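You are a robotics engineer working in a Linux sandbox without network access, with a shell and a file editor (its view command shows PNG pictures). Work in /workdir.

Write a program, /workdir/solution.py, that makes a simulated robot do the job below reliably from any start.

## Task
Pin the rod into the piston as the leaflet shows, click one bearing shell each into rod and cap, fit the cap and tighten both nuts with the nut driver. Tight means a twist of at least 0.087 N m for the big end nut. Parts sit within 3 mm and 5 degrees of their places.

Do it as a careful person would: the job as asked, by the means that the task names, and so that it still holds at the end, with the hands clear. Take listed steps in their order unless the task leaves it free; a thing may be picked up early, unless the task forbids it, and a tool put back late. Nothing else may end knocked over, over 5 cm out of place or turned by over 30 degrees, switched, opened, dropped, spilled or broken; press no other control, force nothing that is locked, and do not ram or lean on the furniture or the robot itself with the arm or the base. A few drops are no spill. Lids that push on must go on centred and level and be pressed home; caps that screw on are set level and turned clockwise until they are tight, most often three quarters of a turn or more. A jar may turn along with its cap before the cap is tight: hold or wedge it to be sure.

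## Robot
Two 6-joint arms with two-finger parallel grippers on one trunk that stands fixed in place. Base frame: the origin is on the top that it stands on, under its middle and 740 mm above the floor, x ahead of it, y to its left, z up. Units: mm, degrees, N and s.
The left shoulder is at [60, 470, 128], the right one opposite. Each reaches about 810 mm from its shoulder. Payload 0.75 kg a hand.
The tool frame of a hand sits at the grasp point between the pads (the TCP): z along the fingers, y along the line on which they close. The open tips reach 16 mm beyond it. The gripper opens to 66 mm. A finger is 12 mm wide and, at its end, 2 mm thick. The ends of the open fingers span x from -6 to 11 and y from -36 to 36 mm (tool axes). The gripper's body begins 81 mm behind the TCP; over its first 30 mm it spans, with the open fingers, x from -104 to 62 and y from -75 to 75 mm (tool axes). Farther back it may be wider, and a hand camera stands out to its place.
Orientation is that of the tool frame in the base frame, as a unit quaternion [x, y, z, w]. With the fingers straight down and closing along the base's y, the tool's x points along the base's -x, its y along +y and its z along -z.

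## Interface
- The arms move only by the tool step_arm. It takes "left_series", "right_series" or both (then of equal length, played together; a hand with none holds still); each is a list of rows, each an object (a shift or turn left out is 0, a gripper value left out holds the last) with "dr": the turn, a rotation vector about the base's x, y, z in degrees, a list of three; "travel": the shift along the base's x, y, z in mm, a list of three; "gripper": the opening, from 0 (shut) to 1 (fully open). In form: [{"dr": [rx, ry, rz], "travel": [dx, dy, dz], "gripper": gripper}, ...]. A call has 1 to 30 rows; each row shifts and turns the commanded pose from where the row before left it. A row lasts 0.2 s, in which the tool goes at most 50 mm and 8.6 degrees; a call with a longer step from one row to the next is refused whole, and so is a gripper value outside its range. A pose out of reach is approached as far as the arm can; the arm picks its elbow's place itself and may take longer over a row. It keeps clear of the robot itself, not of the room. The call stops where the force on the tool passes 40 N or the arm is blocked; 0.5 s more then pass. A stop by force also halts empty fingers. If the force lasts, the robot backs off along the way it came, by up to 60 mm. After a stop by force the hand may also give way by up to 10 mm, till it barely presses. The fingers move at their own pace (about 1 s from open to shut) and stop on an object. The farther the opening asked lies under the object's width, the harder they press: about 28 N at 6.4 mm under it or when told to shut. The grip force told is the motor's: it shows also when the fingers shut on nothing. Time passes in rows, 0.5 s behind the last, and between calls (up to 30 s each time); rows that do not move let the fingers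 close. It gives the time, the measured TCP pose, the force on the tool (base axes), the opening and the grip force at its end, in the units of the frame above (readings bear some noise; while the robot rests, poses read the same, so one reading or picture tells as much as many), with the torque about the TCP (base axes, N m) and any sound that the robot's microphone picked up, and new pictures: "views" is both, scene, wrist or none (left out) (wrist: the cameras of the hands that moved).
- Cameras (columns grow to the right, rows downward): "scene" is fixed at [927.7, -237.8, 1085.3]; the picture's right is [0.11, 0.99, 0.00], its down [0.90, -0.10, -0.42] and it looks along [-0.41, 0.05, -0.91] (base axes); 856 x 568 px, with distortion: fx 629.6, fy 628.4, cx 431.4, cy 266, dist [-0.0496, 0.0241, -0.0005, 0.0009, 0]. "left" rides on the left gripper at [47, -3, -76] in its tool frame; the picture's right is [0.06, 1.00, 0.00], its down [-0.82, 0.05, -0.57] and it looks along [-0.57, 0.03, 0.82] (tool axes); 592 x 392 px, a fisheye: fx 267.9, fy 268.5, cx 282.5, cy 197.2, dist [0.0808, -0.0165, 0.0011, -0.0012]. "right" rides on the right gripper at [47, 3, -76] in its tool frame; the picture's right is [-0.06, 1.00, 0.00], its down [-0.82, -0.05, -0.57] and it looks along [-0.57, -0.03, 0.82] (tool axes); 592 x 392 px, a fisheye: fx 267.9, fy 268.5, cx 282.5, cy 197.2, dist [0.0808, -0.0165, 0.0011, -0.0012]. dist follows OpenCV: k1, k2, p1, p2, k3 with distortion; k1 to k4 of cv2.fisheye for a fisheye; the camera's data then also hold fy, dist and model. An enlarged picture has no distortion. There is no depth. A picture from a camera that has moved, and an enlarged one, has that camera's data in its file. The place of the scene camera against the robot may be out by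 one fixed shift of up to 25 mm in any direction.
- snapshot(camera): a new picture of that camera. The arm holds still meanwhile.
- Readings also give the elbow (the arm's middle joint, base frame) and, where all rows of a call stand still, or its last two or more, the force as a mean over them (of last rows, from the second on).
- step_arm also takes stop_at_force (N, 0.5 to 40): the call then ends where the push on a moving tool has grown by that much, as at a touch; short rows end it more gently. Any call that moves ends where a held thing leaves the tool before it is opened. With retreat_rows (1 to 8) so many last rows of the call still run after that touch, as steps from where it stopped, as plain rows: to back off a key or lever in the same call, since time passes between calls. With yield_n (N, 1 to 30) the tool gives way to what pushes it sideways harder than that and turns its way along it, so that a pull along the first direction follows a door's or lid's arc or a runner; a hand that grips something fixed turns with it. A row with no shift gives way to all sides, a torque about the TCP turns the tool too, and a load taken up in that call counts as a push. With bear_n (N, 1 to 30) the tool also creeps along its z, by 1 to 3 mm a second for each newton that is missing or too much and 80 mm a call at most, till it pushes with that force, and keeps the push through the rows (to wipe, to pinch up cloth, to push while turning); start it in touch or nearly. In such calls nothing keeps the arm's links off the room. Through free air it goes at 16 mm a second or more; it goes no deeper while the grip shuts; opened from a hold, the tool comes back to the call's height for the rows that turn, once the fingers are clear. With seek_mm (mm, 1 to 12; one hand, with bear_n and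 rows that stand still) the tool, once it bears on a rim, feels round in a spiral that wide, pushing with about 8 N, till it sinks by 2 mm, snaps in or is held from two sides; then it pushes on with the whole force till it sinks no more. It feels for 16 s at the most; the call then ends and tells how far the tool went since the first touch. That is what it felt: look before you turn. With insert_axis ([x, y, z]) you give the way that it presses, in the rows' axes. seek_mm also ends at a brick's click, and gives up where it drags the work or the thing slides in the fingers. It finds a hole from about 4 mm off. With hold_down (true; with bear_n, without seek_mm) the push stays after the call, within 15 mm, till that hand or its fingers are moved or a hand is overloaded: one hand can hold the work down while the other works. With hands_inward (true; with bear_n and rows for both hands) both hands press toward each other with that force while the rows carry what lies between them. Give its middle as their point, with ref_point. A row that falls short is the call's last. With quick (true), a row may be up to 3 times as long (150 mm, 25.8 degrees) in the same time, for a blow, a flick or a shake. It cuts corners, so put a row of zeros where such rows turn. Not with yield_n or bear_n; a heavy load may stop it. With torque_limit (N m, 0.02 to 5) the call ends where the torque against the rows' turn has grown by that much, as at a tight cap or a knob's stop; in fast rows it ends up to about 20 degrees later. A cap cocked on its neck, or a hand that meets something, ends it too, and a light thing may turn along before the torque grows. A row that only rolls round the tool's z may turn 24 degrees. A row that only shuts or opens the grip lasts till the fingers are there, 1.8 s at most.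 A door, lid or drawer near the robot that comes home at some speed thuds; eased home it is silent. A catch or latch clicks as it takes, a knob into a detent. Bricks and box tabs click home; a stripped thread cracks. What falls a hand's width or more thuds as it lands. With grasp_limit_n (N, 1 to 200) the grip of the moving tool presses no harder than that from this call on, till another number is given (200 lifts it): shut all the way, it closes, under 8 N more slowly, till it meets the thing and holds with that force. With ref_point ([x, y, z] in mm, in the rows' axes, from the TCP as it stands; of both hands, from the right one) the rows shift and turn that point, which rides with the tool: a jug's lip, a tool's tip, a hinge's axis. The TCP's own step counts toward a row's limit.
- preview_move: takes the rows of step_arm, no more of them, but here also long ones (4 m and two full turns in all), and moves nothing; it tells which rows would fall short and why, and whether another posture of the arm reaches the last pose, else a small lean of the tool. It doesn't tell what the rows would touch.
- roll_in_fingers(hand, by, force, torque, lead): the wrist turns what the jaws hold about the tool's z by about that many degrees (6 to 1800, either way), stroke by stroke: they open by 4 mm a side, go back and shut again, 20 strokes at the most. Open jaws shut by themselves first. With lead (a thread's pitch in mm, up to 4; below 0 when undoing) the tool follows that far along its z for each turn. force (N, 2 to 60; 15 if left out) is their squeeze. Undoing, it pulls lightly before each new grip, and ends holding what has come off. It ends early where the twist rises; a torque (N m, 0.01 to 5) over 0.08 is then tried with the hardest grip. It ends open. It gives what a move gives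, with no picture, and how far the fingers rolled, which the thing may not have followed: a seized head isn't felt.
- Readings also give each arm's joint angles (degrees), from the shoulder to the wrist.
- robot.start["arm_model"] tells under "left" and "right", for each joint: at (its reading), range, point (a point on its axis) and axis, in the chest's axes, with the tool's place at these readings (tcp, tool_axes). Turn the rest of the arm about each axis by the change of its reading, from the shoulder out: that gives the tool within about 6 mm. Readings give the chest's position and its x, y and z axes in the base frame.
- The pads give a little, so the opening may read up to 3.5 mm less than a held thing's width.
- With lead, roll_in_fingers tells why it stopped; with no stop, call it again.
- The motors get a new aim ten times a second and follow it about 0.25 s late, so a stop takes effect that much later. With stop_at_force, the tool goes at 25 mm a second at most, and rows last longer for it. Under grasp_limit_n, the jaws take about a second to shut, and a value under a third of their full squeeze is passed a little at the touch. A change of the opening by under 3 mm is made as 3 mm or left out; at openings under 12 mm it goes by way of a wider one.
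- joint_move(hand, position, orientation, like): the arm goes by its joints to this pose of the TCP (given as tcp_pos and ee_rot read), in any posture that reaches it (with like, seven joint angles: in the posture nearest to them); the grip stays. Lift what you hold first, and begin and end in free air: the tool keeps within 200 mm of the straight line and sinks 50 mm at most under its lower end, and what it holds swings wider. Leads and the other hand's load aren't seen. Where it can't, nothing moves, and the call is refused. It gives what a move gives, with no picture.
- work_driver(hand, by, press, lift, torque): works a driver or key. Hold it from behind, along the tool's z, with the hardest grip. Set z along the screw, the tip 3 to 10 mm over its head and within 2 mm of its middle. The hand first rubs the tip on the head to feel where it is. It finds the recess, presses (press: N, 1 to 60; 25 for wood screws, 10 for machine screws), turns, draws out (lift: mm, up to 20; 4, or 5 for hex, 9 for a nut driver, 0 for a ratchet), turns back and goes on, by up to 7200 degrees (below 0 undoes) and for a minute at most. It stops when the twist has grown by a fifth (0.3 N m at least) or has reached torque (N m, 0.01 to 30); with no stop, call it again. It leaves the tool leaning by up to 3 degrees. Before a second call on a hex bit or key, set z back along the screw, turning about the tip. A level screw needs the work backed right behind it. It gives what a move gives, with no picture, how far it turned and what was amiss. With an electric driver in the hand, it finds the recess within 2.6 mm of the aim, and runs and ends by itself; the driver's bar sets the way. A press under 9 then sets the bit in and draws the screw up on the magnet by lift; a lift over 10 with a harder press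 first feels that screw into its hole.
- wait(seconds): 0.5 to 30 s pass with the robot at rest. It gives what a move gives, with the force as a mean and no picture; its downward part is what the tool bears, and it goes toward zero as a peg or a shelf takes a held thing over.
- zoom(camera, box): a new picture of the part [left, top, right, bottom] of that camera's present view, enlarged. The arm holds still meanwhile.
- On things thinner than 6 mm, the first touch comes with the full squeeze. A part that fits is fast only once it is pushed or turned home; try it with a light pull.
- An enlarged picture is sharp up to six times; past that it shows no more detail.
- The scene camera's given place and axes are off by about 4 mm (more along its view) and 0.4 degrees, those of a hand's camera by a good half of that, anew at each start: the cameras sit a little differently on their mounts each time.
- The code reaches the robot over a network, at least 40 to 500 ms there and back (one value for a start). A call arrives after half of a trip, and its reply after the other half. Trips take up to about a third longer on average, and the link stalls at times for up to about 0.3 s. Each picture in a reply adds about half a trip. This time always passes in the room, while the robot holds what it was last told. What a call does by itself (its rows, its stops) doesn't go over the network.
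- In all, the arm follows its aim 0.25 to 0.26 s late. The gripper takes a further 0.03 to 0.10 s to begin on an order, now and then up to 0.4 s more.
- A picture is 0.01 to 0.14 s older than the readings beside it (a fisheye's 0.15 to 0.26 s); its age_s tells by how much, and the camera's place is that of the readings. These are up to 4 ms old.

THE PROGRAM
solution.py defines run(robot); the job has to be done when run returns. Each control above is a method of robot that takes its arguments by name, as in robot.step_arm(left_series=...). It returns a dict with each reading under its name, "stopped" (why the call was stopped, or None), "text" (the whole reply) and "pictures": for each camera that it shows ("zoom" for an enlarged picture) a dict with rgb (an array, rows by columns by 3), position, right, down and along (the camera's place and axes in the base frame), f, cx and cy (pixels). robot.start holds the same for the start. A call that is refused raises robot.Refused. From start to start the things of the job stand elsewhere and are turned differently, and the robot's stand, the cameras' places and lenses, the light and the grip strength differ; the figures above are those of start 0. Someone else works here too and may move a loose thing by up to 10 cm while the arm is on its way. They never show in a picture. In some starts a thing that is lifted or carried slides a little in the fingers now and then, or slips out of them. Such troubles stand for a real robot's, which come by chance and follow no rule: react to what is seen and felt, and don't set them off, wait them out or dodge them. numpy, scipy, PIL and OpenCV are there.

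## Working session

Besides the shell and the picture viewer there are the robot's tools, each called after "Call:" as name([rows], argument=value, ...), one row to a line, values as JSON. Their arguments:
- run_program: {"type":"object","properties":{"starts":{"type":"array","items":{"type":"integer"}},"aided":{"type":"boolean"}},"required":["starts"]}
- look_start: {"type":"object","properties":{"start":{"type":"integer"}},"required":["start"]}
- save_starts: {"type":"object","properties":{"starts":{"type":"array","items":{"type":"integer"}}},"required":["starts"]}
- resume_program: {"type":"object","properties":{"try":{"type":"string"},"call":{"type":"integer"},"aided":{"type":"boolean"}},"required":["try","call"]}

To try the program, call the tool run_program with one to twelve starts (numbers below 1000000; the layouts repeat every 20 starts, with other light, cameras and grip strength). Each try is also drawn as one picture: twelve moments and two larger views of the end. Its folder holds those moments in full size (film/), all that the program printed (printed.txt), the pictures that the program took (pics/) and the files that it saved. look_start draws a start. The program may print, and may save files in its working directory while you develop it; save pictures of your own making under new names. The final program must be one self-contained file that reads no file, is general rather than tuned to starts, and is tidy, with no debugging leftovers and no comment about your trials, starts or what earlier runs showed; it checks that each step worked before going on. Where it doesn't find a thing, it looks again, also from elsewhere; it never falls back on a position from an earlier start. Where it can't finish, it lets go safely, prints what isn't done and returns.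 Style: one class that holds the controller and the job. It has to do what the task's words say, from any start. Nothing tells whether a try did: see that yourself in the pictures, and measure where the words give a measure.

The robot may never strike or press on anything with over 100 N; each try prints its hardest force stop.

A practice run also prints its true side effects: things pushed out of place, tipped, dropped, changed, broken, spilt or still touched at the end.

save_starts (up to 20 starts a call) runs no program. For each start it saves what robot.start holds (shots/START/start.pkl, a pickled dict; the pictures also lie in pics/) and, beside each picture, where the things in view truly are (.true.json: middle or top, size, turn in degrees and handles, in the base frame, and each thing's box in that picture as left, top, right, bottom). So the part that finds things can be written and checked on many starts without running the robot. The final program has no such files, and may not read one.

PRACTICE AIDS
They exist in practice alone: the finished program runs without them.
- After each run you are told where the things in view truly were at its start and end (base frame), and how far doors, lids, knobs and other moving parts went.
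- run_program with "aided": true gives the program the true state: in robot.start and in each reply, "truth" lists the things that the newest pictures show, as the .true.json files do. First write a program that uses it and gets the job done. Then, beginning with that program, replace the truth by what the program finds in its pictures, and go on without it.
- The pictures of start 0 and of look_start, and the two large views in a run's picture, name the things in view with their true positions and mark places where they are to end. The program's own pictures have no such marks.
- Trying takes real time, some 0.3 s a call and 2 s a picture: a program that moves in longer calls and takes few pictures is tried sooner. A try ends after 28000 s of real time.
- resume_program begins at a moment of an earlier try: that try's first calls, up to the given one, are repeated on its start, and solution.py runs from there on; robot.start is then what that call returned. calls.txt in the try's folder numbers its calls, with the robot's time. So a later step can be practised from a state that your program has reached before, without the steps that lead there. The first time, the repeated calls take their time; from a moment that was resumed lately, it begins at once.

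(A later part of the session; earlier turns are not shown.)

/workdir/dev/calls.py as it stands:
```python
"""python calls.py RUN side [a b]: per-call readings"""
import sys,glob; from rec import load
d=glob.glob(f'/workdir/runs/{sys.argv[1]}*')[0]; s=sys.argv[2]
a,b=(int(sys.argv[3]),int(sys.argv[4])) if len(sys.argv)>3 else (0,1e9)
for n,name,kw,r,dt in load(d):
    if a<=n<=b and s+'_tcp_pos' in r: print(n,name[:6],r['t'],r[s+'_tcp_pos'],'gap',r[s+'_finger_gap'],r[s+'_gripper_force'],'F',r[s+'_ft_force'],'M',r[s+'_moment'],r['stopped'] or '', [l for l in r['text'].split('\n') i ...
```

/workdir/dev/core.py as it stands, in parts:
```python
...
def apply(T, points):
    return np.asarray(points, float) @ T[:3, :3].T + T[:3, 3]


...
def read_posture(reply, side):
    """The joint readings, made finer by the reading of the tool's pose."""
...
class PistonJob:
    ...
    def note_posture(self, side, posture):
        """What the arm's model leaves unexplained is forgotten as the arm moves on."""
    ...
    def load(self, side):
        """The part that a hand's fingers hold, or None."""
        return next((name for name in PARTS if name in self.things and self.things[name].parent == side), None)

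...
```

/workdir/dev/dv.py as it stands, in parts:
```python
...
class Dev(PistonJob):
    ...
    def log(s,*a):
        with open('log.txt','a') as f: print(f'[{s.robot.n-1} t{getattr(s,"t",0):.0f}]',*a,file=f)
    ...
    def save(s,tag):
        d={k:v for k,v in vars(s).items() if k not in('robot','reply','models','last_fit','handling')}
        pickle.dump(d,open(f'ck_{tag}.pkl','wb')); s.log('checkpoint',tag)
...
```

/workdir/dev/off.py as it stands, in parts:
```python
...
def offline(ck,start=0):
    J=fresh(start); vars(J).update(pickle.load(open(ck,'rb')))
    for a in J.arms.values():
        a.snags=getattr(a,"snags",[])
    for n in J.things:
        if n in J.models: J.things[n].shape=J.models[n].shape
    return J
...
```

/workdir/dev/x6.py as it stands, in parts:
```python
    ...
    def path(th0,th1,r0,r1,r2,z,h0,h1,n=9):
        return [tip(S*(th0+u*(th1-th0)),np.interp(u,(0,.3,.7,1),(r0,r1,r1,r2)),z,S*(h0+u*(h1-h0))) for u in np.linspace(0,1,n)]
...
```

```bash
cd /workdir; for s in 23 28 26; do echo "=== $s"; grep -E "=== STEP|TROUBLE|SOUND|STOP|located|NONE|choose" runs/064_start$s/log.txt | sed 's/; the commanded pose is now the measured one//' | cut -c1-150 | awk '/STEP [0-3] /{next} {print}' | grep -v "choose piston\|choose pin " | head -52; done; for s in 22 24 29; do grep -cE "TROUBLE" runs/064_start$s/log.txt; done
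```

```text
=== 23
[120 t171] choose rod rh 17.6 20 tilt 20 head 90 x [-0.    0.94  0.34] at [ -70. -174.  132.] 7.4s
[162 t238] choose rod lh 10.4 21 tilt 68 head -112 x [-0.24 -0.31  0.92] at [-193.  -96.  116.] 0.1s
[181 t271] choose rod rd 5.5 21 tilt 64 head 92 x [0.09 0.44 0.9 ] at [-144.  -86.  160.] 0.1s
[317 t445] === STEP 4 pushing the pin home
[335 t468] === STEP 5 clicking a shell into the rod
[335 t468] choose shell 2 rd 6.0 20.4 tilt 75 head 90 x [-0.   -0.26 -0.97] at [ -40. -302.   50.] 0.1s
[360 t505] STOP stopped in row 9 (right hand): the held thing left the tool
[360 t505] TROUBLE Unfinished('the shell 2 slipped out of the fingers') miss_thing:1152 < take_in:1143 < take_in:19 < play:1490 < follow:1528
[378 t535] located shell 2 [ -12.31 -286.6    38.49   -0.03    0.03  -73.18]
[378 t535] choose shell 2 rh 7.6 20.4 tilt 0 head -169 x [-0.96 -0.29  0.  ] at [  11. -280.   49.] 0.7s
[393 t556] STOP stopped (right hand): the held thing left the tool
[393 t556] TROUBLE Unfinished('the shell 2 slipped out of the fingers') miss_thing:1152 < take_in:1143 < take_in:19 < command:1536 < move:1550
[411 t581] located shell 2 [ -13.47 -288.51   38.5     0.      0.02  -84.87]
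[411 t581] choose shell 2 rh 7.5 20.4 tilt 0 head 129 x [-1.   -0.09  0.  ] at [  11. -286.   49.] 0.5s
[426 t602] TROUBLE Unfinished('the fingers missed the shell 2') grasp:1788 < fetch:2007 < lay_shell:2319 < fit_shell:2311 < logged:70
[435 t612] choose shell 2 rh 12.4 20.4 tilt 0 head -160 x [-0.99 -0.15  0.  ] at [  13. -284.   50.] 0.7s
[487 t684] choose shell 2 ld 4.1 20.4 tilt 48 head -107 x [-0.07 -0.68  0.73] at [-156.  -84.  160.] 0.0s
[518 t726] SOUND heard: snap 'snap'
[523 t729] === STEP 6 clicking a shell into the cap
[523 t729] choose shell 1 rh 7.6 20.4 tilt 35 head 90 x [-0.    0.82  0.57] at [  60. -301.   52.] 1.9s
[572 t802] choose shell 1 ld 0.5 20.4 tilt 36 head -88 x [ 0.14 -0.8   0.59] at [-152.    9.  174.] 0.1s
[597 t835] SOUND heard: snap 'snap'
[602 t838] === STEP 7 fitting the cap
[602 t838] choose cap lh 7.5 20 tilt 15 head -90 x [ 0.   -0.97  0.26] at [-69. 137.  48.] 0.3s
[638 t892] choose cap rd 1.4 20 tilt 49 head 113 x [-0.38 -0.71 -0.59] at [-168. -103.  213.] 0.0s
[668 t925] === STEP 8 starting the nut 1
[673 t938] located nut 1 [-134.51  200.43   15.02    0.     -0.04  -28.33]
[673 t938] choose nut 1 ld 4.1 10 tilt 44 head -118 x [ 0.34  0.63 -0.69] at [-131.  207.   34.] 0.1s
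[707 t979] TROUBLE Unfinished('the nut 1 has moved') check:1148 < look:1427 < look_at_stud:2401 < start_nut:2422 < logged:70
[712 t985] choose nut 1 ld 3.7 10 tilt 54 head -11 x [-0.58  0.13 -0.81] at [-13.  35. 216.] 0.0s
[713 t991] STOP stopped in row 16 (left hand): the held thing left the tool
[713 t991] TROUBLE Unfinished('the nut 1 slipped out of the fingers') miss_thing:1152 < take_in:1143 < take_in:19 < play:1490 < follow:1528
[796 t1141] located nut 1 [-165.05  141.91   15.04   -0.02    0.02   21.56]
[796 t1141] choose nut 1 ls 14.2 10 tilt 10 head 172 x [-0.97  0.14  0.17] at [-159.  141.   35.] 0.1s
[822 t1172] choose nut 1 ld 4.0 10 tilt 44 head -128 x [ 0.44  0.57 -0.69] at [-121.  155.   34.] 0.1s
[946 t1292] TROUBLE Unfinished('the nut 1 does not take to its stud') start_nut:2431 < logged:70
[951 t1294] choose nut 1 ld 2.0 10 tilt 49 head -8 x [-0.66  0.05 -0.75] at [ -5.  35. 221.] 0.0s
[1056 t1390] TROUBLE Unfinished('the nut 1 does not take to its stud') start_nut:2431 < logged:70
[1061 t1393] choose nut 1 ld 2.1 10 tilt 50 head -3 x [-0.64  0.   -0.77] at [ -6.  35. 220.] 0.0s
[1166 t1488] TROUBLE Unfinished('the nut 1 does not take to its stud') start_nut:2431 < logged:70
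[1171 t1490] choose nut 1 ld 2.0 10 tilt 50 head -4 x [-0.64  0.02 -0.77] at [ -6.  35. 220.] 0.0s
[1276 t1587] TROUBLE Unfinished('the nut 1 does not take to its stud') start_nut:2431 < logged:70
[1281 t1589] choose nut 1 ld 2.0 10 tilt 50 head -4 x [-0.64  0.02 -0.77] at [ -5.  35. 220.] 0.0s
[1386 t1685] TROUBLE Unfinished('the nut 1 does not take to its stud') start_nut:2431 < logged:70
[1391 t1688] choose nut 1 ld 2.1 10 tilt 50 head -4 x [-0.64  0.01 -0.77] at [ -6.  35. 220.] 0.0s
[1496 t1783] TROUBLE Unfinished('the nut 1 does not take to its stud') start_nut:2431 < logged:70
[1496 t1783] === STEP 9 starting the nut 2
[1496 t1783] === STEP 10 tightening the nut 1
[1496 t1783] === STEP 11 tightening the nut 2
[1496 t1783] === STEP 12 putting the driver back
=== 28
[118 t149] choose rod rh 12.8 20 tilt 20 head 90 x [-0.   -0.94 -0.34] at [ -70. -175.  137.] 0.4s
[163 t205] choose rod ld 2.5 21 tilt 63 head -88 x [ 0.11 -0.45  0.89] at [-154. -120.  152.] 0.1s
[267 t335] === STEP 4 pushing the pin home
[292 t355] === STEP 5 clicking a shell into the rod
[292 t355] choose shell 2 rd 6.0 20.4 tilt 75 head 90 x [-0.   -0.26 -0.97] at [ -40. -302.   50.] 0.1s
[340 t415] SOUND heard: snap 'snap'
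[345 t418] === STEP 6 clicking a shell into the cap
[345 t418] choose shell 1 rh 7.5 20.4 tilt 35 head 90 x [-0.    0.82  0.57] at [  60. -301.   52.] 2.0s
[391 t480] choose shell 1 ld 0.5 20.4 tilt 34 head -45 x [-0.25 -0.91  0.31] at [-99.  58. 209.] 0.1s
[424 t515] SOUND heard: snap 'snap'
[429 t518] === STEP 7 fitting the cap
[429 t518] choose cap lh 7.5 20 tilt 15 head -90 x [ 0.   -0.97  0.26] at [-70. 138.  48.] 0.3s
[464 t573] choose cap rd 1.0 20 tilt 96 head 83 x [ 0.96 -0.14  0.23] at [-111.   93.  296.] 0.1s
[465 t576] SOUND heard: thud 'thud'
[465 t576] STOP stopped in row 7 (right hand): the held thing left the tool
[465 t576] TROUBLE Unfinished('the cap slipped out of the fingers') miss_thing:1152 < take_in:1143 < take_in:19 < play:1490 < follow:1528
[484 t603] located cap [-128.8    35.85   25.02   58.19   75.64  -58.29]
[484 t603] choose cap lh 7.6 24 tilt 10 head 15 x [0.95 0.25 0.17] at [-107.   54.   39.] 0.2s
[517 t656] choose cap rd 0.8 20 tilt 88 head 79 x [-0.24  0.09  0.97] at [ -3.   6. 285.] 0.0s
[544 t677] === STEP 8 starting the nut 2
[549 t690] located nut 2 [-62.71 229.94  15.05   0.02  -0.03 -12.46]
[549 t690] choose nut 2 ld 6.8 10 tilt 48 head -42 x [-0.49  0.45 -0.74] at [-69. 236.  34.] 0.1s
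[598 t742] === STEP 9 starting the nut 1
[602 t751] located nut 1 [-106.81   86.54   15.05   -0.     -0.01   16.85]
[602 t751] choose nut 1 rd 5.2 10 tilt 46 head 47 x [-0.47 -0.51 -0.72] at [-112.   81.   34.] 0.1s
[649 t799] === STEP 10 tightening the nut 2
[649 t799] choose driver ld 3.7 30.5 tilt 55 head 60 x [-0.29 -0.5  -0.82] at [ 18. 277.  80.] 0.1s
[783 t1033] === STEP 11 tightening the nut 1
[783 t1033] choose driver ld 3.7 30.5 tilt 56 head -29 x [-0.5   0.27 -0.82] at [ -3.  35. 249.] 0.2s
[847 t1110] SOUND heard: thud, thud, thud 'thud, thud, thud'
[847 t1110] STOP stopped in row 4 (left hand): the held thing left the tool
[848 t1111] SOUND heard: thud 'thud'
[849 t1115] TROUBLE Unfinished('the driver is not where it should be') miss_thing:1152 < expect:1798 < turn:2490 < tighten:2506 < logged:70
[900 t1208] located driver [-50.91 -41.21  32.97  58.64  80.52  56.2 ]
[900 t1208] choose driver NONE 0.0 0.1s
[900 t1208] TROUBLE Unfinished('no hand can bring the driver to its place') check:1148 < fetch:2003 < fetch_driver:2442 < seat_driver:2447 < tighten:2
[906 t1235] choose driver NONE 0.0 0.1s
[906 t1235] TROUBLE Unfinished('no hand can bring the driver to its place') check:1148 < fetch:2003 < fetch_driver:2442 < seat_driver:2447 < tighten:2
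[911 t1256] choose driver NONE 0.0 0.1s
[911 t1256] TROUBLE Unfinished('no hand can bring the driver to its place') check:1148 < fetch:2003 < fetch_driver:2442 < seat_driver:2447 < tighten:2
[916 t1278] choose driver NONE 0.0 0.1s
[916 t1278] TROUBLE Unfinished('no hand can bring the driver to its place') check:1148 < fetch:2003 < fetch_driver:2442 < seat_driver:2447 < tighten:2
[921 t1300] choose driver NONE 0.0 0.1s
[921 t1300] TROUBLE Unfinished('no hand can bring the driver to its place') check:1148 < fetch:2003 < fetch_driver:2442 < seat_driver:2447 < tighten:2
[926 t1322] choose driver NONE 0.0 0.1s
[926 t1322] TROUBLE Unfinished('no hand can bring the driver to its place') check:1148 < fetch:2003 < fetch_driver:2442 < seat_driver:2447 < tighten:2
[931 t1344] choose driver NONE 0.0 0.1s
[931 t1344] TROUBLE Unfinished('no hand can bring the driver to its place') check:1148 < fetch:2003 < fetch_driver:2442 < seat_driver:2447 < tighten:2
[931 t1344] === STEP 12 putting the driver back
=== 26
[77 t126] TROUBLE Unfinished('the piston is not where it should be') miss_thing:1152 < expect:1798 < grasp:1774 < fetch:2007 < turn_piston:2186
[88 t150] located piston [-52.33 259.86   5.38  -9.43  -0.2   93.23]
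[140 t245] choose rod rh 12.2 20 tilt 20 head 90 x [-0.   -0.94 -0.34] at [ -70. -175.  137.] 0.3s
[160 t278] TROUBLE Unfinished('the rod slipped out of the fingers') miss_thing:1152 < take_in:1143 < take_in:19 < command:1536 < move:1550
[174 t297] located rod [ -70.84 -159.6   152.11    0.06   -0.1    -0.08]
[174 t297] choose rod rh 11.2 20 tilt 25 head 90 x [-0.   -0.91 -0.42] at [ -71. -176.  137.] 0.3s
[196 t333] TROUBLE Unfinished('the rod slipped out of the fingers') miss_thing:1152 < take_in:1143 < take_in:19 < command:1536 < move:1550
[210 t351] located rod [ -71.37 -159.49  152.3     0.11   -0.4    -0.22]
[210 t351] choose rod rh 10.7 20 tilt 25 head 89 x [-0.   -0.91 -0.42] at [ -71. -176.  138.] 0.3s
[263 t436] choose rod ld 2.4 21 tilt 63 head -89 x [ 0.16 -0.44  0.88] at [-157. -122.  149.] 0.1s
[365 t603] === STEP 4 pushing the pin home
[388 t630] === STEP 5 clicking a shell into the rod
[388 t630] choose shell 2 rd 6.0 20.4 tilt 75 head 90 x [-0.   -0.26 -0.97] at [ -40. -302.   50.] 0.1s
[444 t724] SOUND heard: snap 'snap'
[449 t728] === STEP 6 clicking a shell into the cap
[449 t728] choose shell 1 rh 7.6 20.4 tilt 35 head 90 x [-0.    0.82  0.57] at [  60. -301.   52.] 1.6s
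[498 t812] choose shell 1 ld 0.5 20.4 tilt 37 head -88 x [ 0.14 -0.79  0.59] at [-154.    8.  173.] 0.1s
[523 t851] SOUND heard: snap 'snap'
[528 t855] === STEP 7 fitting the cap
[528 t855] choose cap lh 7.5 20 tilt 15 head -90 x [ 0.   -0.96  0.26] at [-70. 138.  48.] 0.3s
[567 t930] choose cap rd 1.0 20 tilt 97 head 83 x [ 0.96 -0.14  0.23] at [-111.   93.  295.] 0.0s
[589 t956] === STEP 8 starting the nut 2
[639 t1075] located nut 2 [-31.57 242.77  15.06   0.05  -0.01  16.55]
[639 t1075] choose nut 2 ls 14.2 10 tilt 15 head 47 x [0.66 0.7  0.26] at [-36. 238.  35.] 0.1s
[666 t1117] choose nut 2 ld 4.0 10 tilt 44 head 35 x [-0.59 -0.41 -0.69] at [-68. 247.  34.] 0.1s
[708 t1175] === STEP 9 starting the nut 1
[713 t1189] located nut 1 [-135.42  -72.72   15.05   -0.     -0.01  -20.8 ]
[713 t1189] choose nut 1 ld 6.3 10 tilt 48 head -111 x [ 0.24  0.63 -0.74] at [-132.  -65.   34.] 0.1s
[726 t1209] TROUBLE Unfinished('the nut 1 is not where it should be') miss_thing:1152 < expect:1798 < grasp:1774 < fetch:2007 < start_nut:2411
[743 t1247] located nut 1 [-103.6  -137.57   15.1    -0.     -0.05  -22.65]
[743 t1247] choose nut 1 rs 15.5 10 tilt 25 head 7 x [-0.9  -0.12 -0.42] at [-107. -138.   36.] 0.1s
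[770 t1290] choose nut 1 rd 5.4 10 tilt 48 head 72 x [-0.21 -0.63 -0.74] at [   7. -231.   34.] 0.1s
[814 t1345] === STEP 10 tightening the nut 2
[814 t1345] choose driver ld 3.7 30.5 tilt 55 head 60 x [-0.29 -0.5  -0.82] at [ 18. 277.  80.] 0.1s
[953 t1645] === STEP 11 tightening the nut 1
[953 t1645] choose driver ld 3.8 30.5 tilt 56 head -35 x [-0.47  0.31 -0.82] at [ -3.  36. 248.] 0.2s
[1131 t2004] === STEP 12 putting the driver back
[1131 t2004] choose driver ld 4.2 30.5 tilt 55 head -35 x [-0.47  0.34 -0.82] at [ -3. -31. 249.] 0.3s
0
0
0
```

```bash
cd /workdir; sed -n '/STEP 11/,/TROUBLE/p' runs/064_start28/log.txt | cut -c1-170 | tail -75; cd dev; python calls.py 064_start28 left 838 849
```

```text
[783 t1033] === STEP 11 tightening the nut 1
[783 t1033] choose driver ld 3.7 30.5 tilt 56 head -29 x [-0.5   0.27 -0.82] at [ -3.  35. 249.] 0.2s
[784 t1036] travel left tilt 56 head -29 x [-0.5   0.27 -0.82] at [-33.  50. 272.] 0.1s
[786 t1038] look left ok board:0.96/147 0.0s
[788 t1039] look left ok board:1.00/17 driver:0.84/178 0.1s
[791 t1041] look left ok board:1.00/30 driver:0.76/162 0.0s
[792 t1042] settle left 0.58 in 1
[793 t1043] fingers left 0 -> 26.7 force 33.0
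[798 t1047] look left ok board:0.87/20 driver:0.87/153 0.1s
[798 t1047]       driver [ 0.55  0.5   0.08  0.54 -0.71  0.13]
[799 t1049] travel left tilt 55 head -38 x [-0.46  0.34 -0.82] at [ -2. -27. 278.] 0.1s
[802 t1050] look left scene ok board:0.84/740 cap:0.94/302 driver:0.89/254 rod:0.92/46 0.2s
[802 t1050]       driver [-0.26 -0.01  0.11 -0.01  0.62 -0.29]
[802 t1050]       rod [ 0.41  0.99  0.01 -0.34  0.    0.36]
[806 t1053] look left scene ok board:0.86/844 cap:0.95/409 driver:0.90/285 nut 1:0.95/86 rod:0.94/59 0.2s
[814 t1061] settle left 0.26 in 8
[815 t1062] advance driver to [  0.76 -29.09 200.2 ] short 0.5 off [ 0.14 -0.19  0.51 -0.16  0.05  0.19]
[818 t1063] look left scene ok board:0.86/854 cap:0.96/442 driver:0.89/281 rod:0.93/55 0.2s
[818 t1063]    offset driver [-0.11 -0.06  1.1  -0.27  0.01 -0.04]
[819 t1064] advance driver to [  0.78 -29.16 195.56] short 1.7 off [ 0.33 -0.29  1.68 -0.1  -0.13  0.04]
[822 t1065] look left scene ok board:0.86/851 cap:0.96/475 driver:0.84/259 rod:0.97/57 0.2s
[822 t1065]    offset driver [-0.02 -0.04  2.08 -0.13 -0.2  -0.28]
[824 t1067] fingers left 44 -> 43.9 force 0.1
[825 t1068] arc left tilt 65 head -5 x [-0.42  0.04 -0.91] at [-5.  0. 61.] 75.0
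[826 t1071] travel left tilt 65 head -5 x [-0.42  0.02 -0.91] at [-37. -26. 275.] 0.1s
[829 t1072] look left scene ok board:0.84/777 cap:0.91/493 driver:0.81/296 rod:0.92/55 0.4s
[829 t1072]       rod [ 0.27 -1.77 -0.01  0.61 -0.03  0.19]
[829 t1072]    offset driver [ 1.69 -2.33 -0.51  0.85  0.72 -0.56]
[835 t1082] stroke 75.0 gap 31.4
[837 t1088] stroke 75.0 gap 29.0
[839 t1094] stroke 75.0 gap 27.4
[841 t1100] stroke 75.0 gap 28.1
[844 t1101] look left scene ok board:0.84/760 cap:0.91/516 driver:0.85/317 rod:0.93/51 0.2s
[844 t1101]       driver [-0.   -0.06  0.04  0.08 -0.06 -4.78]
[844 t1101]       rod [ 0.28 -0.64 -0.    0.29  0.02  0.19]
[846 t1108] stroke 75.0 gap 29.0
[847 t1110] SOUND heard: thud, thud, thud 'thud, thud, thud'
[847 t1110] STOP stopped in row 4 (left hand): the held thing left the tool; the commanded pose is now the measured one
[848 t1111] SOUND heard: thud 'thud'
[849 t1115] stroke 75.0 gap 20.1
[849 t1115] TROUBLE Unfinished('the driver is not where it should be') miss_thing:1152 < expect:1798 < turn:2490 < tighten:2506 < logged:70
838 step_a 1091.7 [559.0, 8.1, 265.0] gap 27.4 9.7 F [-12.6, 6.8, -3.3] M [-0.2, -0.11, 0.2]  []
839 step_a 1094.1 [553.1, 1.6, 252.2] gap 44.6 0.3 F [-7.8, 12.6, -3.4] M [-0.12, 0.04, -0.12]  []
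840 step_a 1097.3 [559.4, 9.4, 265.3] gap 28.1 7.9 F [-11.9, 6.6, -2.6] M [0.02, -0.14, 0.14]  []
841 step_a 1099.7 [554.0, 3.7, 251.0] gap 43.9 0.1 F [-7.8, 13.2, -4.2] M [-0.09, 0.04, -0.12]  []
842 wait 1100.8 [554.4, 3.9, 251.7] gap 43.9 0.0 F [-9.1, 13.6, -4.1] M [-0.18, 0.0, -0.24]  []
845 step_a 1105.1 [559.9, 9.2, 268.3] gap 29.0 8.3 F [-11.9, 6.1, -0.9] M [-0.01, -0.17, 0.12]  []
846 step_a 1107.5 [553.7, 1.8, 251.1] gap 43.9 0.0 F [-8.6, 12.6, -3.5] M [-0.1, 0.03, -0.15]  []
847 step_a 1110.5 [558.1, 10.2, 252.8] gap 20.1 0.1 F [-2.3, 4.2, -2.4] M [-0.1, -0.21, -0.11] stopped in row 4 (left hand): the held thing left the tool; the commanded pose is now the measured one ['heard: thud, thud, thud']
848 joint_ 1111.3 [558.3, 10.7, 252.6] gap 20.1 0.0 F [0.1, 0.3, -0.5] M [0.09, 0.18, 0.13]  ['heard: thud']
849 step_a 1114.6 [554.6, 4.1, 253.1] gap 43.9 0.1 F [-8.9, 13.9, -3.8] M [-0.15, -0.01, -0.19]  []
```

```bash
cd /workdir; cat > /tmp/p23.py <<'E'
import sys; sys.path.insert(0,'/workdir/dev')
from off import *
for run,ck in eval(sys.argv[1]):
    d='/workdir/runs/'+run; J=offline(f'{d}/ck_s{ck}.pkl'); L=open(d+'/log.txt').read().split('\n')
    a=[int(l[1:].split()[0]) for l in L if f'=== STEP {ck} ' in l][0]; b=([int(l[1:].split()[0]) for l in L if f'=== STEP {ck+1} ' in l]+[9999])[0]
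    arc=[l for l in L if ' arc ' in l and a<int(l[1:].split()[0])<b][0]; side=arc.split()[3]; print(run,arc)
    ns=[int(l[1:].split()[0]) for l in L if ' stroke ' in l and a<int(l[1:].split()[0])<b]
    C={n:(kw,r) for n,name,kw,r,dt in load(d)}
    for n in ns[:int(sys.argv[2])]:
        out=[]
        for m in (n-1,n):
            r=C[m][1]; J.note_posture(side,read_posture(r,side)); T=J.things[side].pose
            out+=[str(apply(T,PAD-9*Z).round(1)),'%.0f'%np.degrees(np.arccos(-T[2,2])),'y%.0f'%np.degrees(np.arcsin(T[2,1])),'gap',str(r[side+'_finger_gap']),'rows',str(len(C[m][0].get(side+'_series',[])))]
        print(n,' '.join(out))
E
python /tmp/p23.py "[('064_start28',10),('064_start28',11),('064_start22',11),('064_start29',11)]" 9; ls runs/064_start28/look_08[2-5]*
```

```text
064_start28 [693 t845] arc left tilt 60 head 10 x [-0.49 -0.09 -0.87] at [-4. -1. 61.] 100.0
702 [ -0.4  33.2 249.5] 60 y-0 gap 31.4 rows 9 [  0.1  33.1 252.6] 60 y-1 gap 44.6 rows 9
704 [ -0.1  32.8 252.7] 61 y0 gap 28.1 rows 9 [ -1.6  32.7 249.8] 60 y-0 gap 43.9 rows 9
706 [  0.2  33.2 251.3] 61 y0 gap 29.4 rows 9 [ -0.2  31.6 248.9] 60 y-1 gap 44.2 rows 9
708 [  0.4  32.9 250.2] 61 y0 gap 31.4 rows 9 [ -1.3  31.9 248.4] 60 y-1 gap 44.2 rows 9
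713 [  0.5  33.2 249.1] 61 y-0 gap 27.4 rows 9 [ -0.4  32.4 249.4] 60 y-1 gap 44.6 rows 9
715 [  0.9  33.1 248.8] 61 y0 gap 30.7 rows 9 [ -1.4  30.9 250.2] 60 y-1 gap 43.6 rows 9
717 [  0.7  33.2 251.1] 61 y0 gap 30.4 rows 9 [  0.1  31.8 249.1] 60 y-0 gap 43.6 rows 9
719 [  0.6  32.3 250. ] 61 y0 gap 27.4 rows 9 [  0.4  32.5 248.1] 60 y-0 gap 44.6 rows 9
724 [  0.6  32.8 249.6] 61 y0 gap 30.7 rows 9 [ -0.1  31.1 249.1] 60 y-1 gap 43.9 rows 9
064_start28 [825 t1068] arc left tilt 65 head -5 x [-0.42  0.04 -0.91] at [-5.  0. 61.] 75.0
835 [  0.5 -32.6 251.2] 65 y0 gap 31.4 rows 7 [ -0.6 -33.9 251. ] 65 y0 gap 44.2 rows 7
837 [  1.  -31.7 253.1] 65 y-0 gap 29.0 rows 7 [ -0.3 -33.9 250.4] 65 y0 gap 43.9 rows 7
839 [  0.8 -33.3 251.8] 65 y0 gap 27.4 rows 7 [ -1.6 -35.9 250.2] 65 y0 gap 44.6 rows 7
841 [  1.3 -32.  252.3] 65 y0 gap 28.1 rows 7 [ -0.6 -34.  249. ] 65 y0 gap 43.9 rows 7
846 [  1.9 -32.3 255.3] 65 y0 gap 29.0 rows 7 [ -0.9 -35.9 249.1] 65 y0 gap 43.9 rows 7
849 [  2.9 -30.1 247.6] 64 y0 gap 20.1 rows 0 [ -0.  -33.4 251.1] 65 y0 gap 43.9 rows 8
064_start22 [802 t1124] arc left tilt 65 head -5 x [-0.42  0.04 -0.91] at [-5.  0. 61.] 75.0
811 [  0.5 -33.3 251.4] 65 y0 gap 27.4 rows 7 [ -0.8 -35.2 251.1] 65 y0 gap 44.4 rows 7
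813 [  0.6 -33.6 251.7] 65 y0 gap 28.8 rows 7 [ -0.5 -34.9 250. ] 65 y0 gap 43.7 rows 7
815 [  1.  -34.2 251.5] 65 y0 gap 31.2 rows 7 [ -0.5 -34.4 250.1] 65 y1 gap 43.9 rows 7
817 [  0.6 -33.4 251.1] 65 y0 gap 30.7 rows 7 [ -0.5 -34.5 248.9] 65 y0 gap 43.7 rows 7
822 [  0.4 -32.7 250.2] 65 y0 gap 27.8 rows 7 [ -1.  -35.1 250.1] 65 y1 gap 43.9 rows 7
824 [  0.7 -32.9 249.5] 65 y0 gap 28.3 rows 7 [ -0.5 -34.2 250.2] 65 y1 gap 44.4 rows 7
826 [  0.5 -33.3 251.1] 65 y0 gap 30.7 rows 7 [ -1.9 -34.2 249. ] 65 y1 gap 43.7 rows 7
828 [  0.2 -32.7 250.8] 65 y0 gap 31.2 rows 7 [ -1.7 -35.6 250.5] 65 y0 gap 44.4 rows 7
833 [  0.9 -33.5 250.1] 65 y0 gap 28.3 rows 7 [ -0.8 -35.3 249. ] 65 y0 gap 44.4 rows 7
064_start29 [886 t1130] arc right tilt 60 head 90 x [ 0.   -0.5  -0.87] at [ 0. -4. 61.] 95.0
895 [ -0.  -34.8 251.1] 60 y2 gap 28.9 rows 9 [ -0.8 -34.  250.7] 61 y-0 gap 43.9 rows 9
897 [ -1.2 -33.5 250.8] 60 y1 gap 28.2 rows 9 [  0.2 -34.5 250.2] 61 y0 gap 44.2 rows 9
899 [ -0.9 -33.8 250.5] 60 y1 gap 31.3 rows 9 [ -1.1 -34.4 250.6] 61 y0 gap 44.2 rows 9
901 [ -1.4 -33.9 250.3] 60 y1 gap 27.5 rows 9 [ -0.1 -34.6 249.3] 61 y-0 gap 44.5 rows 9
906 [ -0.8 -33.8 250.1] 60 y1 gap 30.9 rows 9 [ -0.3 -34.4 249.8] 61 y0 gap 43.9 rows 9
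908 [ -0.8 -33.4 249.6] 60 y1 gap 27.2 rows 9 [ -0.2 -34.2 249.6] 61 y0 gap 44.2 rows 9
910 [ -0.8 -33.7 250.4] 60 y1 gap 30.9 rows 9 [ -0.3 -34.5 248.7] 61 y-0 gap 43.9 rows 9
912 [  0.2 -33.9 249.7] 60 y1 gap 27.5 rows 9 [  0.4 -34.8 248.9] 61 y0 gap 44.5 rows 9
917 [ -1.1 -33.  249.2] 60 y1 gap 31.3 rows 9 [ -0.1 -34.  247.7] 61 y-0 gap 44.2 rows 9
runs/064_start28/look_0822_left.jpg
runs/064_start28/look_0822_scene.jpg
runs/064_start28/look_0829_left.jpg
runs/064_start28/look_0829_scene.jpg
runs/064_start28/look_0844_left.jpg
runs/064_start28/look_0844_scene.jpg
runs/064_start28/look_0857_scene.jpg
```

```bash
cd /workdir; sed -n '/STEP 2/,/not to be found/p' runs/064_start45/log.txt | cut -c1-150 | grep -v "^\[[0-9]* t[0-9]*\]       " | head -42; ls runs/064_start45/look_01[6-9]*
```

```text
[145 t189] === STEP 2 setting the rod into the piston
[145 t189] choose rod rh 16.9 20 tilt 10 head 90 x [-0.    0.98  0.17] at [ -70. -172.  133.] 4.5s
[146 t200] travel left tilt 9 head -23 x [-0.88  0.45 -0.16] at [-200.  376.  338.] 0.1s
[147 t205] travel right tilt 10 head 89 x [0.   0.98 0.17] at [ -69. -180.  173.] 0.1s
[149 t206] look right ok pin:0.65/33 rod:0.93/166 board:0.95/269 shell 2:0.90/43 0.1s
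[151 t207] look right ok rod:0.94/337 board:0.75/164 0.1s
[154 t210] look right ok rod:0.95/350 board:0.88/227 0.0s
[156 t212] settle right 0.33 in 2
[158 t213] settle right 0.78 in 1
[159 t214] fingers right 0 -> 19.9 force 32.7
[165 t219] look right ok rod:0.95/353 board:0.89/125 0.1s
[166 t224] STOP stopped in row 5 (right hand): the held thing left the tool; the commanded pose is now the measured one
[166 t224] TROUBLE Unfinished('the rod slipped out of the fingers') miss_thing:1152 < take_in:1143 < take_in:19 < play:1490 < follow:1528
[170 t228] fingers right 29 -> 28.9 force 0.1
[172 t234] travel right tilt 11 head 25 x [-0.91 -0.38 -0.18] at [-200. -334.  338.] 0.1s
[174 t234] look scene ok board:0.94/1327 0.0s
[174 t234] follow_board [-0.03 -0.28 -0.01  0.   -0.    0.  ]
[176 t240] travel right tilt 48 head 34 x [-0.46  0.88  0.13] at [-132. -183.  292.] 0.0s
[178 t241] look right ok piston:0.65/47 shell 2:0.73/8 pin:0.53/8 shell 1:0.97/28 board:0.84/420 0.0s
[180 t241] rediscover rod False  3.2s
[180 t241] inspect rod [ -42. -162.  235.]
[181 t253] travel right tilt 53 head 90 x [0.98 0.1  0.14] at [   2. -277.  119.] 0.1s
[183 t254] look right ok driver:0.58/11 cap:0.61/11 piston:0.72/29 shell 2:0.93/54 pin:0.88/23 shell 1:0.81/77 board:0.88/529 0.1s
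[184 t254] rediscover rod False  0.3s
[184 t254] rediscover rod False  3.1s
[185 t254] rediscover rod False  0.3s
[185 t254] rediscover rod False  3.5s
[187 t271] travel right tilt 11 head 25 x [-0.9  -0.39 -0.19] at [-201. -335.  338.] 0.0s
[188 t271] inspect rod [-177 -267   20]
[189 t276] travel right tilt 18 head 28 x [ 0.6  -0.8   0.05] at [-194. -323.  152.] 0.0s
[191 t277] look right ok pin:0.79/26 shell 1:0.83/20 board:0.84/293 shell 2:0.78/51 0.0s
[192 t277] rediscover rod False  0.4s
[192 t277] rediscover rod False  3.2s
[193 t277] rediscover rod False  0.3s
[193 t277] rediscover rod False  3.6s
[193 t277] inspect rod [-168 -180   20]
[194 t290] travel right tilt 26 head 49 x [ 0.85 -0.52  0.08] at [-175. -254.  158.] 0.0s
[196 t292] look right ok piston:0.43/9 driver:0.97/28 board:0.66/424 cap:0.85/11 0.4s
[197 t292] rediscover rod False  0.2s
[197 t292] rediscover rod False  1.5s
[198 t292] rediscover rod False  0.2s
[198 t292] rediscover rod False  1.9s
runs/064_start45/look_0165_right.jpg
runs/064_start45/look_0174_scene.jpg
runs/064_start45/look_0178_right.jpg
runs/064_start45/look_0180_right_re.jpg
runs/064_start45/look_0180_scene_re.jpg
runs/064_start45/look_0183_right.jpg
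runs/064_start45/look_0184_right_re.jpg
runs/064_start45/look_0185_scene_re.jpg
runs/064_start45/look_0191_right.jpg
runs/064_start45/look_0192_right_re.jpg
runs/064_start45/look_0193_scene_re.jpg
runs/064_start45/look_0196_right.jpg
runs/064_start45/look_0197_right_re.jpg
runs/064_start45/look_0198_scene_re.jpg
```

```bash
cd /workdir; python - <<'E'
from PIL import Image
import numpy as np
ims=[]
for f in ('0180_right_re','0180_scene_re','0184_right_re','0185_scene_re'):
    i=Image.open(f'runs/064_start45/look_{f}.jpg'); i=i.crop((0,0,i.width//2,i.height)); ims.append(i.resize((520,int(i.height*520/i.width))))
M=Image.new('RGB',(1040,1040))
for k,i in enumerate(ims): M.paste(i,((k%2)*520,(k//2)*520))
M.save('pics/m.png')
E
```

```text
(no output)
```

View /workdir/pics/m.png

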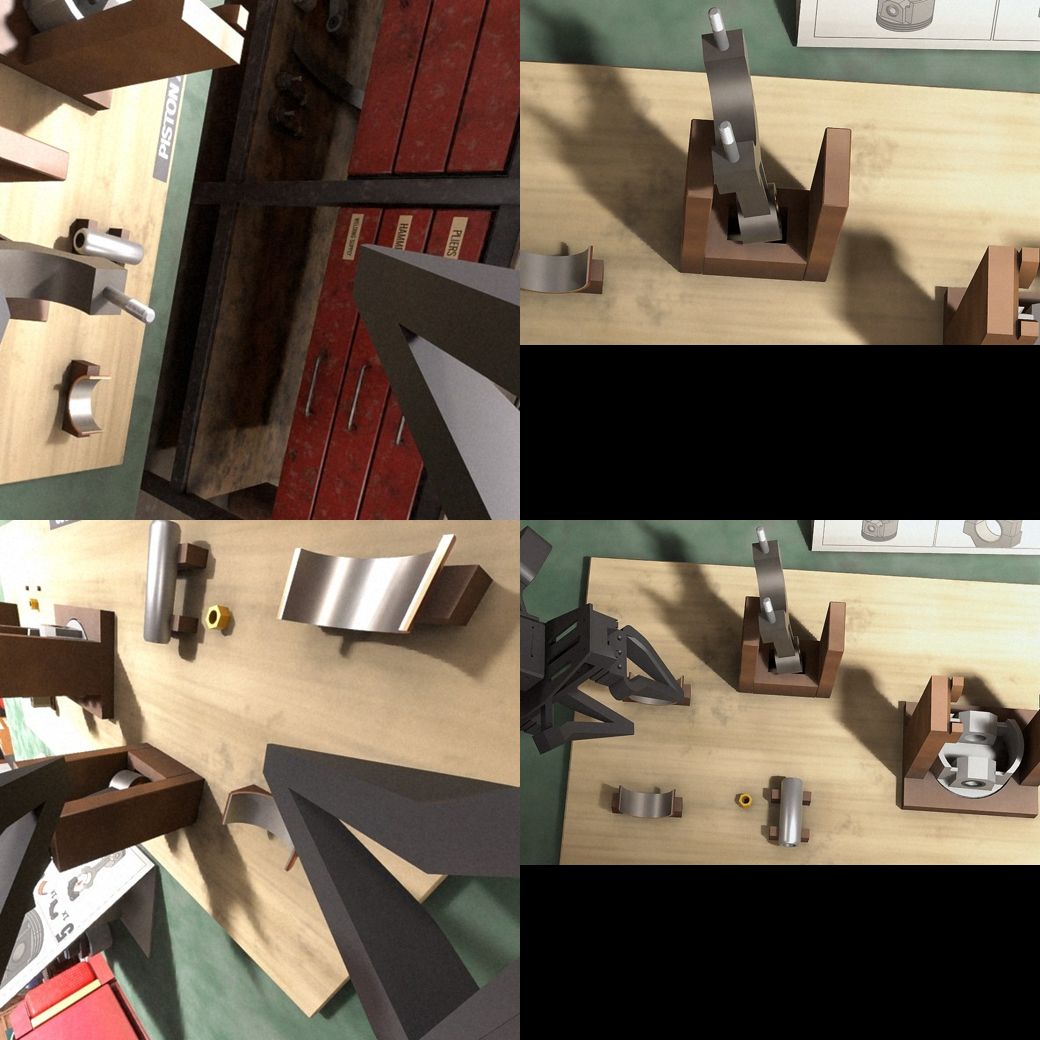

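```bash
cd /workdir; sed -n '/STEP 8/,/slipped out/p' runs/064_start23/log.txt | cut -c1-170 | tail -42; cd dev; python calls.py 064_start23 left 700 714; ls ../runs/064_start23/look_070*
```

```text
[668 t925] === STEP 8 starting the nut 1
[668 t925] inspect nut 1 [-134.  196.   20.]
[669 t933] travel right tilt 10 head 24 x [-0.89 -0.41 -0.17] at [-252. -386.  337.] 0.1s
[670 t937] travel left tilt 18 head -40 x [-0.51 -0.86  0.05] at [-167.  196.  108.] 0.0s
[672 t938] look left ok piston:0.55/30 driver:0.74/26 board:0.92/390 0.0s
[672 t938]       left [ 0.39  0.76 -0.21  0.14  0.03 -0.14]
[673 t938] rediscover nut 1 True [ -1.01   3.93   0.02   0.    -0.04 -28.33] 0.4s
[673 t938] located nut 1 [-134.51  200.43   15.02    0.     -0.04  -28.33]
[673 t938] choose nut 1 ld 4.1 10 tilt 44 head -118 x [ 0.34  0.63 -0.69] at [-131.  207.   34.] 0.1s
[675 t948] travel left tilt 44 head -118 x [ 0.34  0.63 -0.7 ] at [-119.  231.   63.] 0.0s
[677 t949] look left ok piston:0.48/10 board:0.75/197 0.4s
[679 t951] look left ok nut 1:1.00/177 board:0.76/19 0.1s
[679 t951]       nut 1 [ 0.7   0.3  -0.05 -0.07  0.01  0.68]
[682 t953] look left ok nut 1:1.00/180 board:0.67/14 0.1s
[686 t958] settle left 0.73 in 4
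[688 t960] settle left 0.25 in 1
[689 t961] fingers left 0 -> 9.2 force 32.5
[694 t965] look left ok nut 1:0.94/150 board:1.00/10 0.1s
[694 t965] arc left tilt 44 head 1 x [-0.72  0.   -0.7 ] at [-8. -0. 19.] 80.0
[695 t972] travel left tilt 44 head -12 x [-0.7   0.15 -0.69] at [ -6.  32. 229.] 0.1s
[697 t973] look left FAIL rod:0.85/194 nut 1:0.25/31 cap:0.88/341 board:0.92/122 0.6s
[697 t973]       nut 1 [ 0.01  0.07 -0.86  0.02  0.04  0.01]
[699 t973] look scene ok board:0.95/1319 0.0s
[699 t973] follow_board [-0.07 -0.17 -0.   -0.   -0.   -0.01]
[700 t973] rediscover nut 1 True [  0.1  -10.97   2.06   9.33   0.53   0.18] 0.7s
[700 t973]    offset nut 1 [  0.11 -11.     2.05   9.34   0.53   0.19]
[700 t973]    offset cap [ 0.26 -0.04 -0.11  0.02  0.01 -0.04]
[700 t973] look left FAIL rod:0.84/191 nut 1:0.55/22 cap:0.88/339 board:0.83/109 0.5s
[700 t973]       nut 1 [-0.33 -0.25 -0.13  0.01  0.48 -0.85]
[704 t979] look left scene FAIL rod:0.38/154 nut 1:0.44/79 cap:0.20/141 board:0.30/312 1.4s
[704 t979]       nut 1 [ 0.03 -2.26 -0.17  0.65  0.47  0.11]
[704 t979]       rod [-1.33  1.62  0.05  0.18  0.17  0.27]
[706 t979] look scene ok board:0.94/1317 0.0s
[706 t979] follow_board [-2.33  2.11 -0.   -0.    0.    0.27]
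[707 t979] rediscover nut 1 True [ 0.16 -3.04 -0.93 26.75  0.02  0.81] 0.7s
[707 t979] TROUBLE Unfinished('the nut 1 has moved') check:1148 < look:1427 < look_at_stud:2401 < start_nut:2422 < logged:70
[711 t985] look scene ok board:0.94/1311 0.0s
[711 t985] follow_board [-0.17  0.11 -0.    0.    0.    0.02]
[712 t985] choose nut 1 ld 3.7 10 tilt 54 head -11 x [-0.58  0.13 -0.81] at [-13.  35. 216.] 0.0s
[712 t985] arc left tilt 80 head -45 x [-0.11  0.13 -0.99] at [-20.  20.   2.] 55.0
[713 t991] STOP stopped in row 16 (left hand): the held thing left the tool; the commanded pose is now the measured one
[713 t991] TROUBLE Unfinished('the nut 1 slipped out of the fingers') miss_thing:1152 < take_in:1143 < take_in:19 < play:1490 < follow:1528
701 joint_ 977.9 [544.2, 74.6, 211.8] gap 9.0 32.8 F [19.0, -16.8, -0.5] M [-0.06, 0.1, 0.16]  []
702 wait 979.2 [544.0, 74.7, 211.8] gap 9.0 32.3 F [15.6, -15.6, -0.5] M [-0.1, 0.03, 0.08]  []
708 joint_ 984.2 [543.4, 75.1, 211.8] gap 9.0 33.4 F [0.6, -0.6, -2.7] M [-0.12, -0.09, -0.12]  []
709 joint_ 985.2 [543.4, 75.1, 211.8] gap 9.0 33.9 F [1.4, -0.4, -2.4] M [-0.16, -0.06, -0.12]  []
713 step_a 991.4 [463.9, 27.4, 201.9] gap 0.0 26.0 F [-2.4, 2.7, -0.2] M [-0.01, -0.04, 0.01] stopped in row 16 (left hand): the held thing left the tool; the commanded pose is now the measured one []
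714 joint_ 992.4 [463.9, 27.4, 201.9] gap 0.0 25.8 F [3.8, -2.6, 0.9] M [0.03, 0.09, -0.09]  []
../runs/064_start23/look_0700_left.jpg
../runs/064_start23/look_0700_left_re.jpg
../runs/064_start23/look_0704_left.jpg
../runs/064_start23/look_0704_scene.jpg
../runs/064_start23/look_0706_scene.jpg
../runs/064_start23/look_0707_left_re.jpg
```

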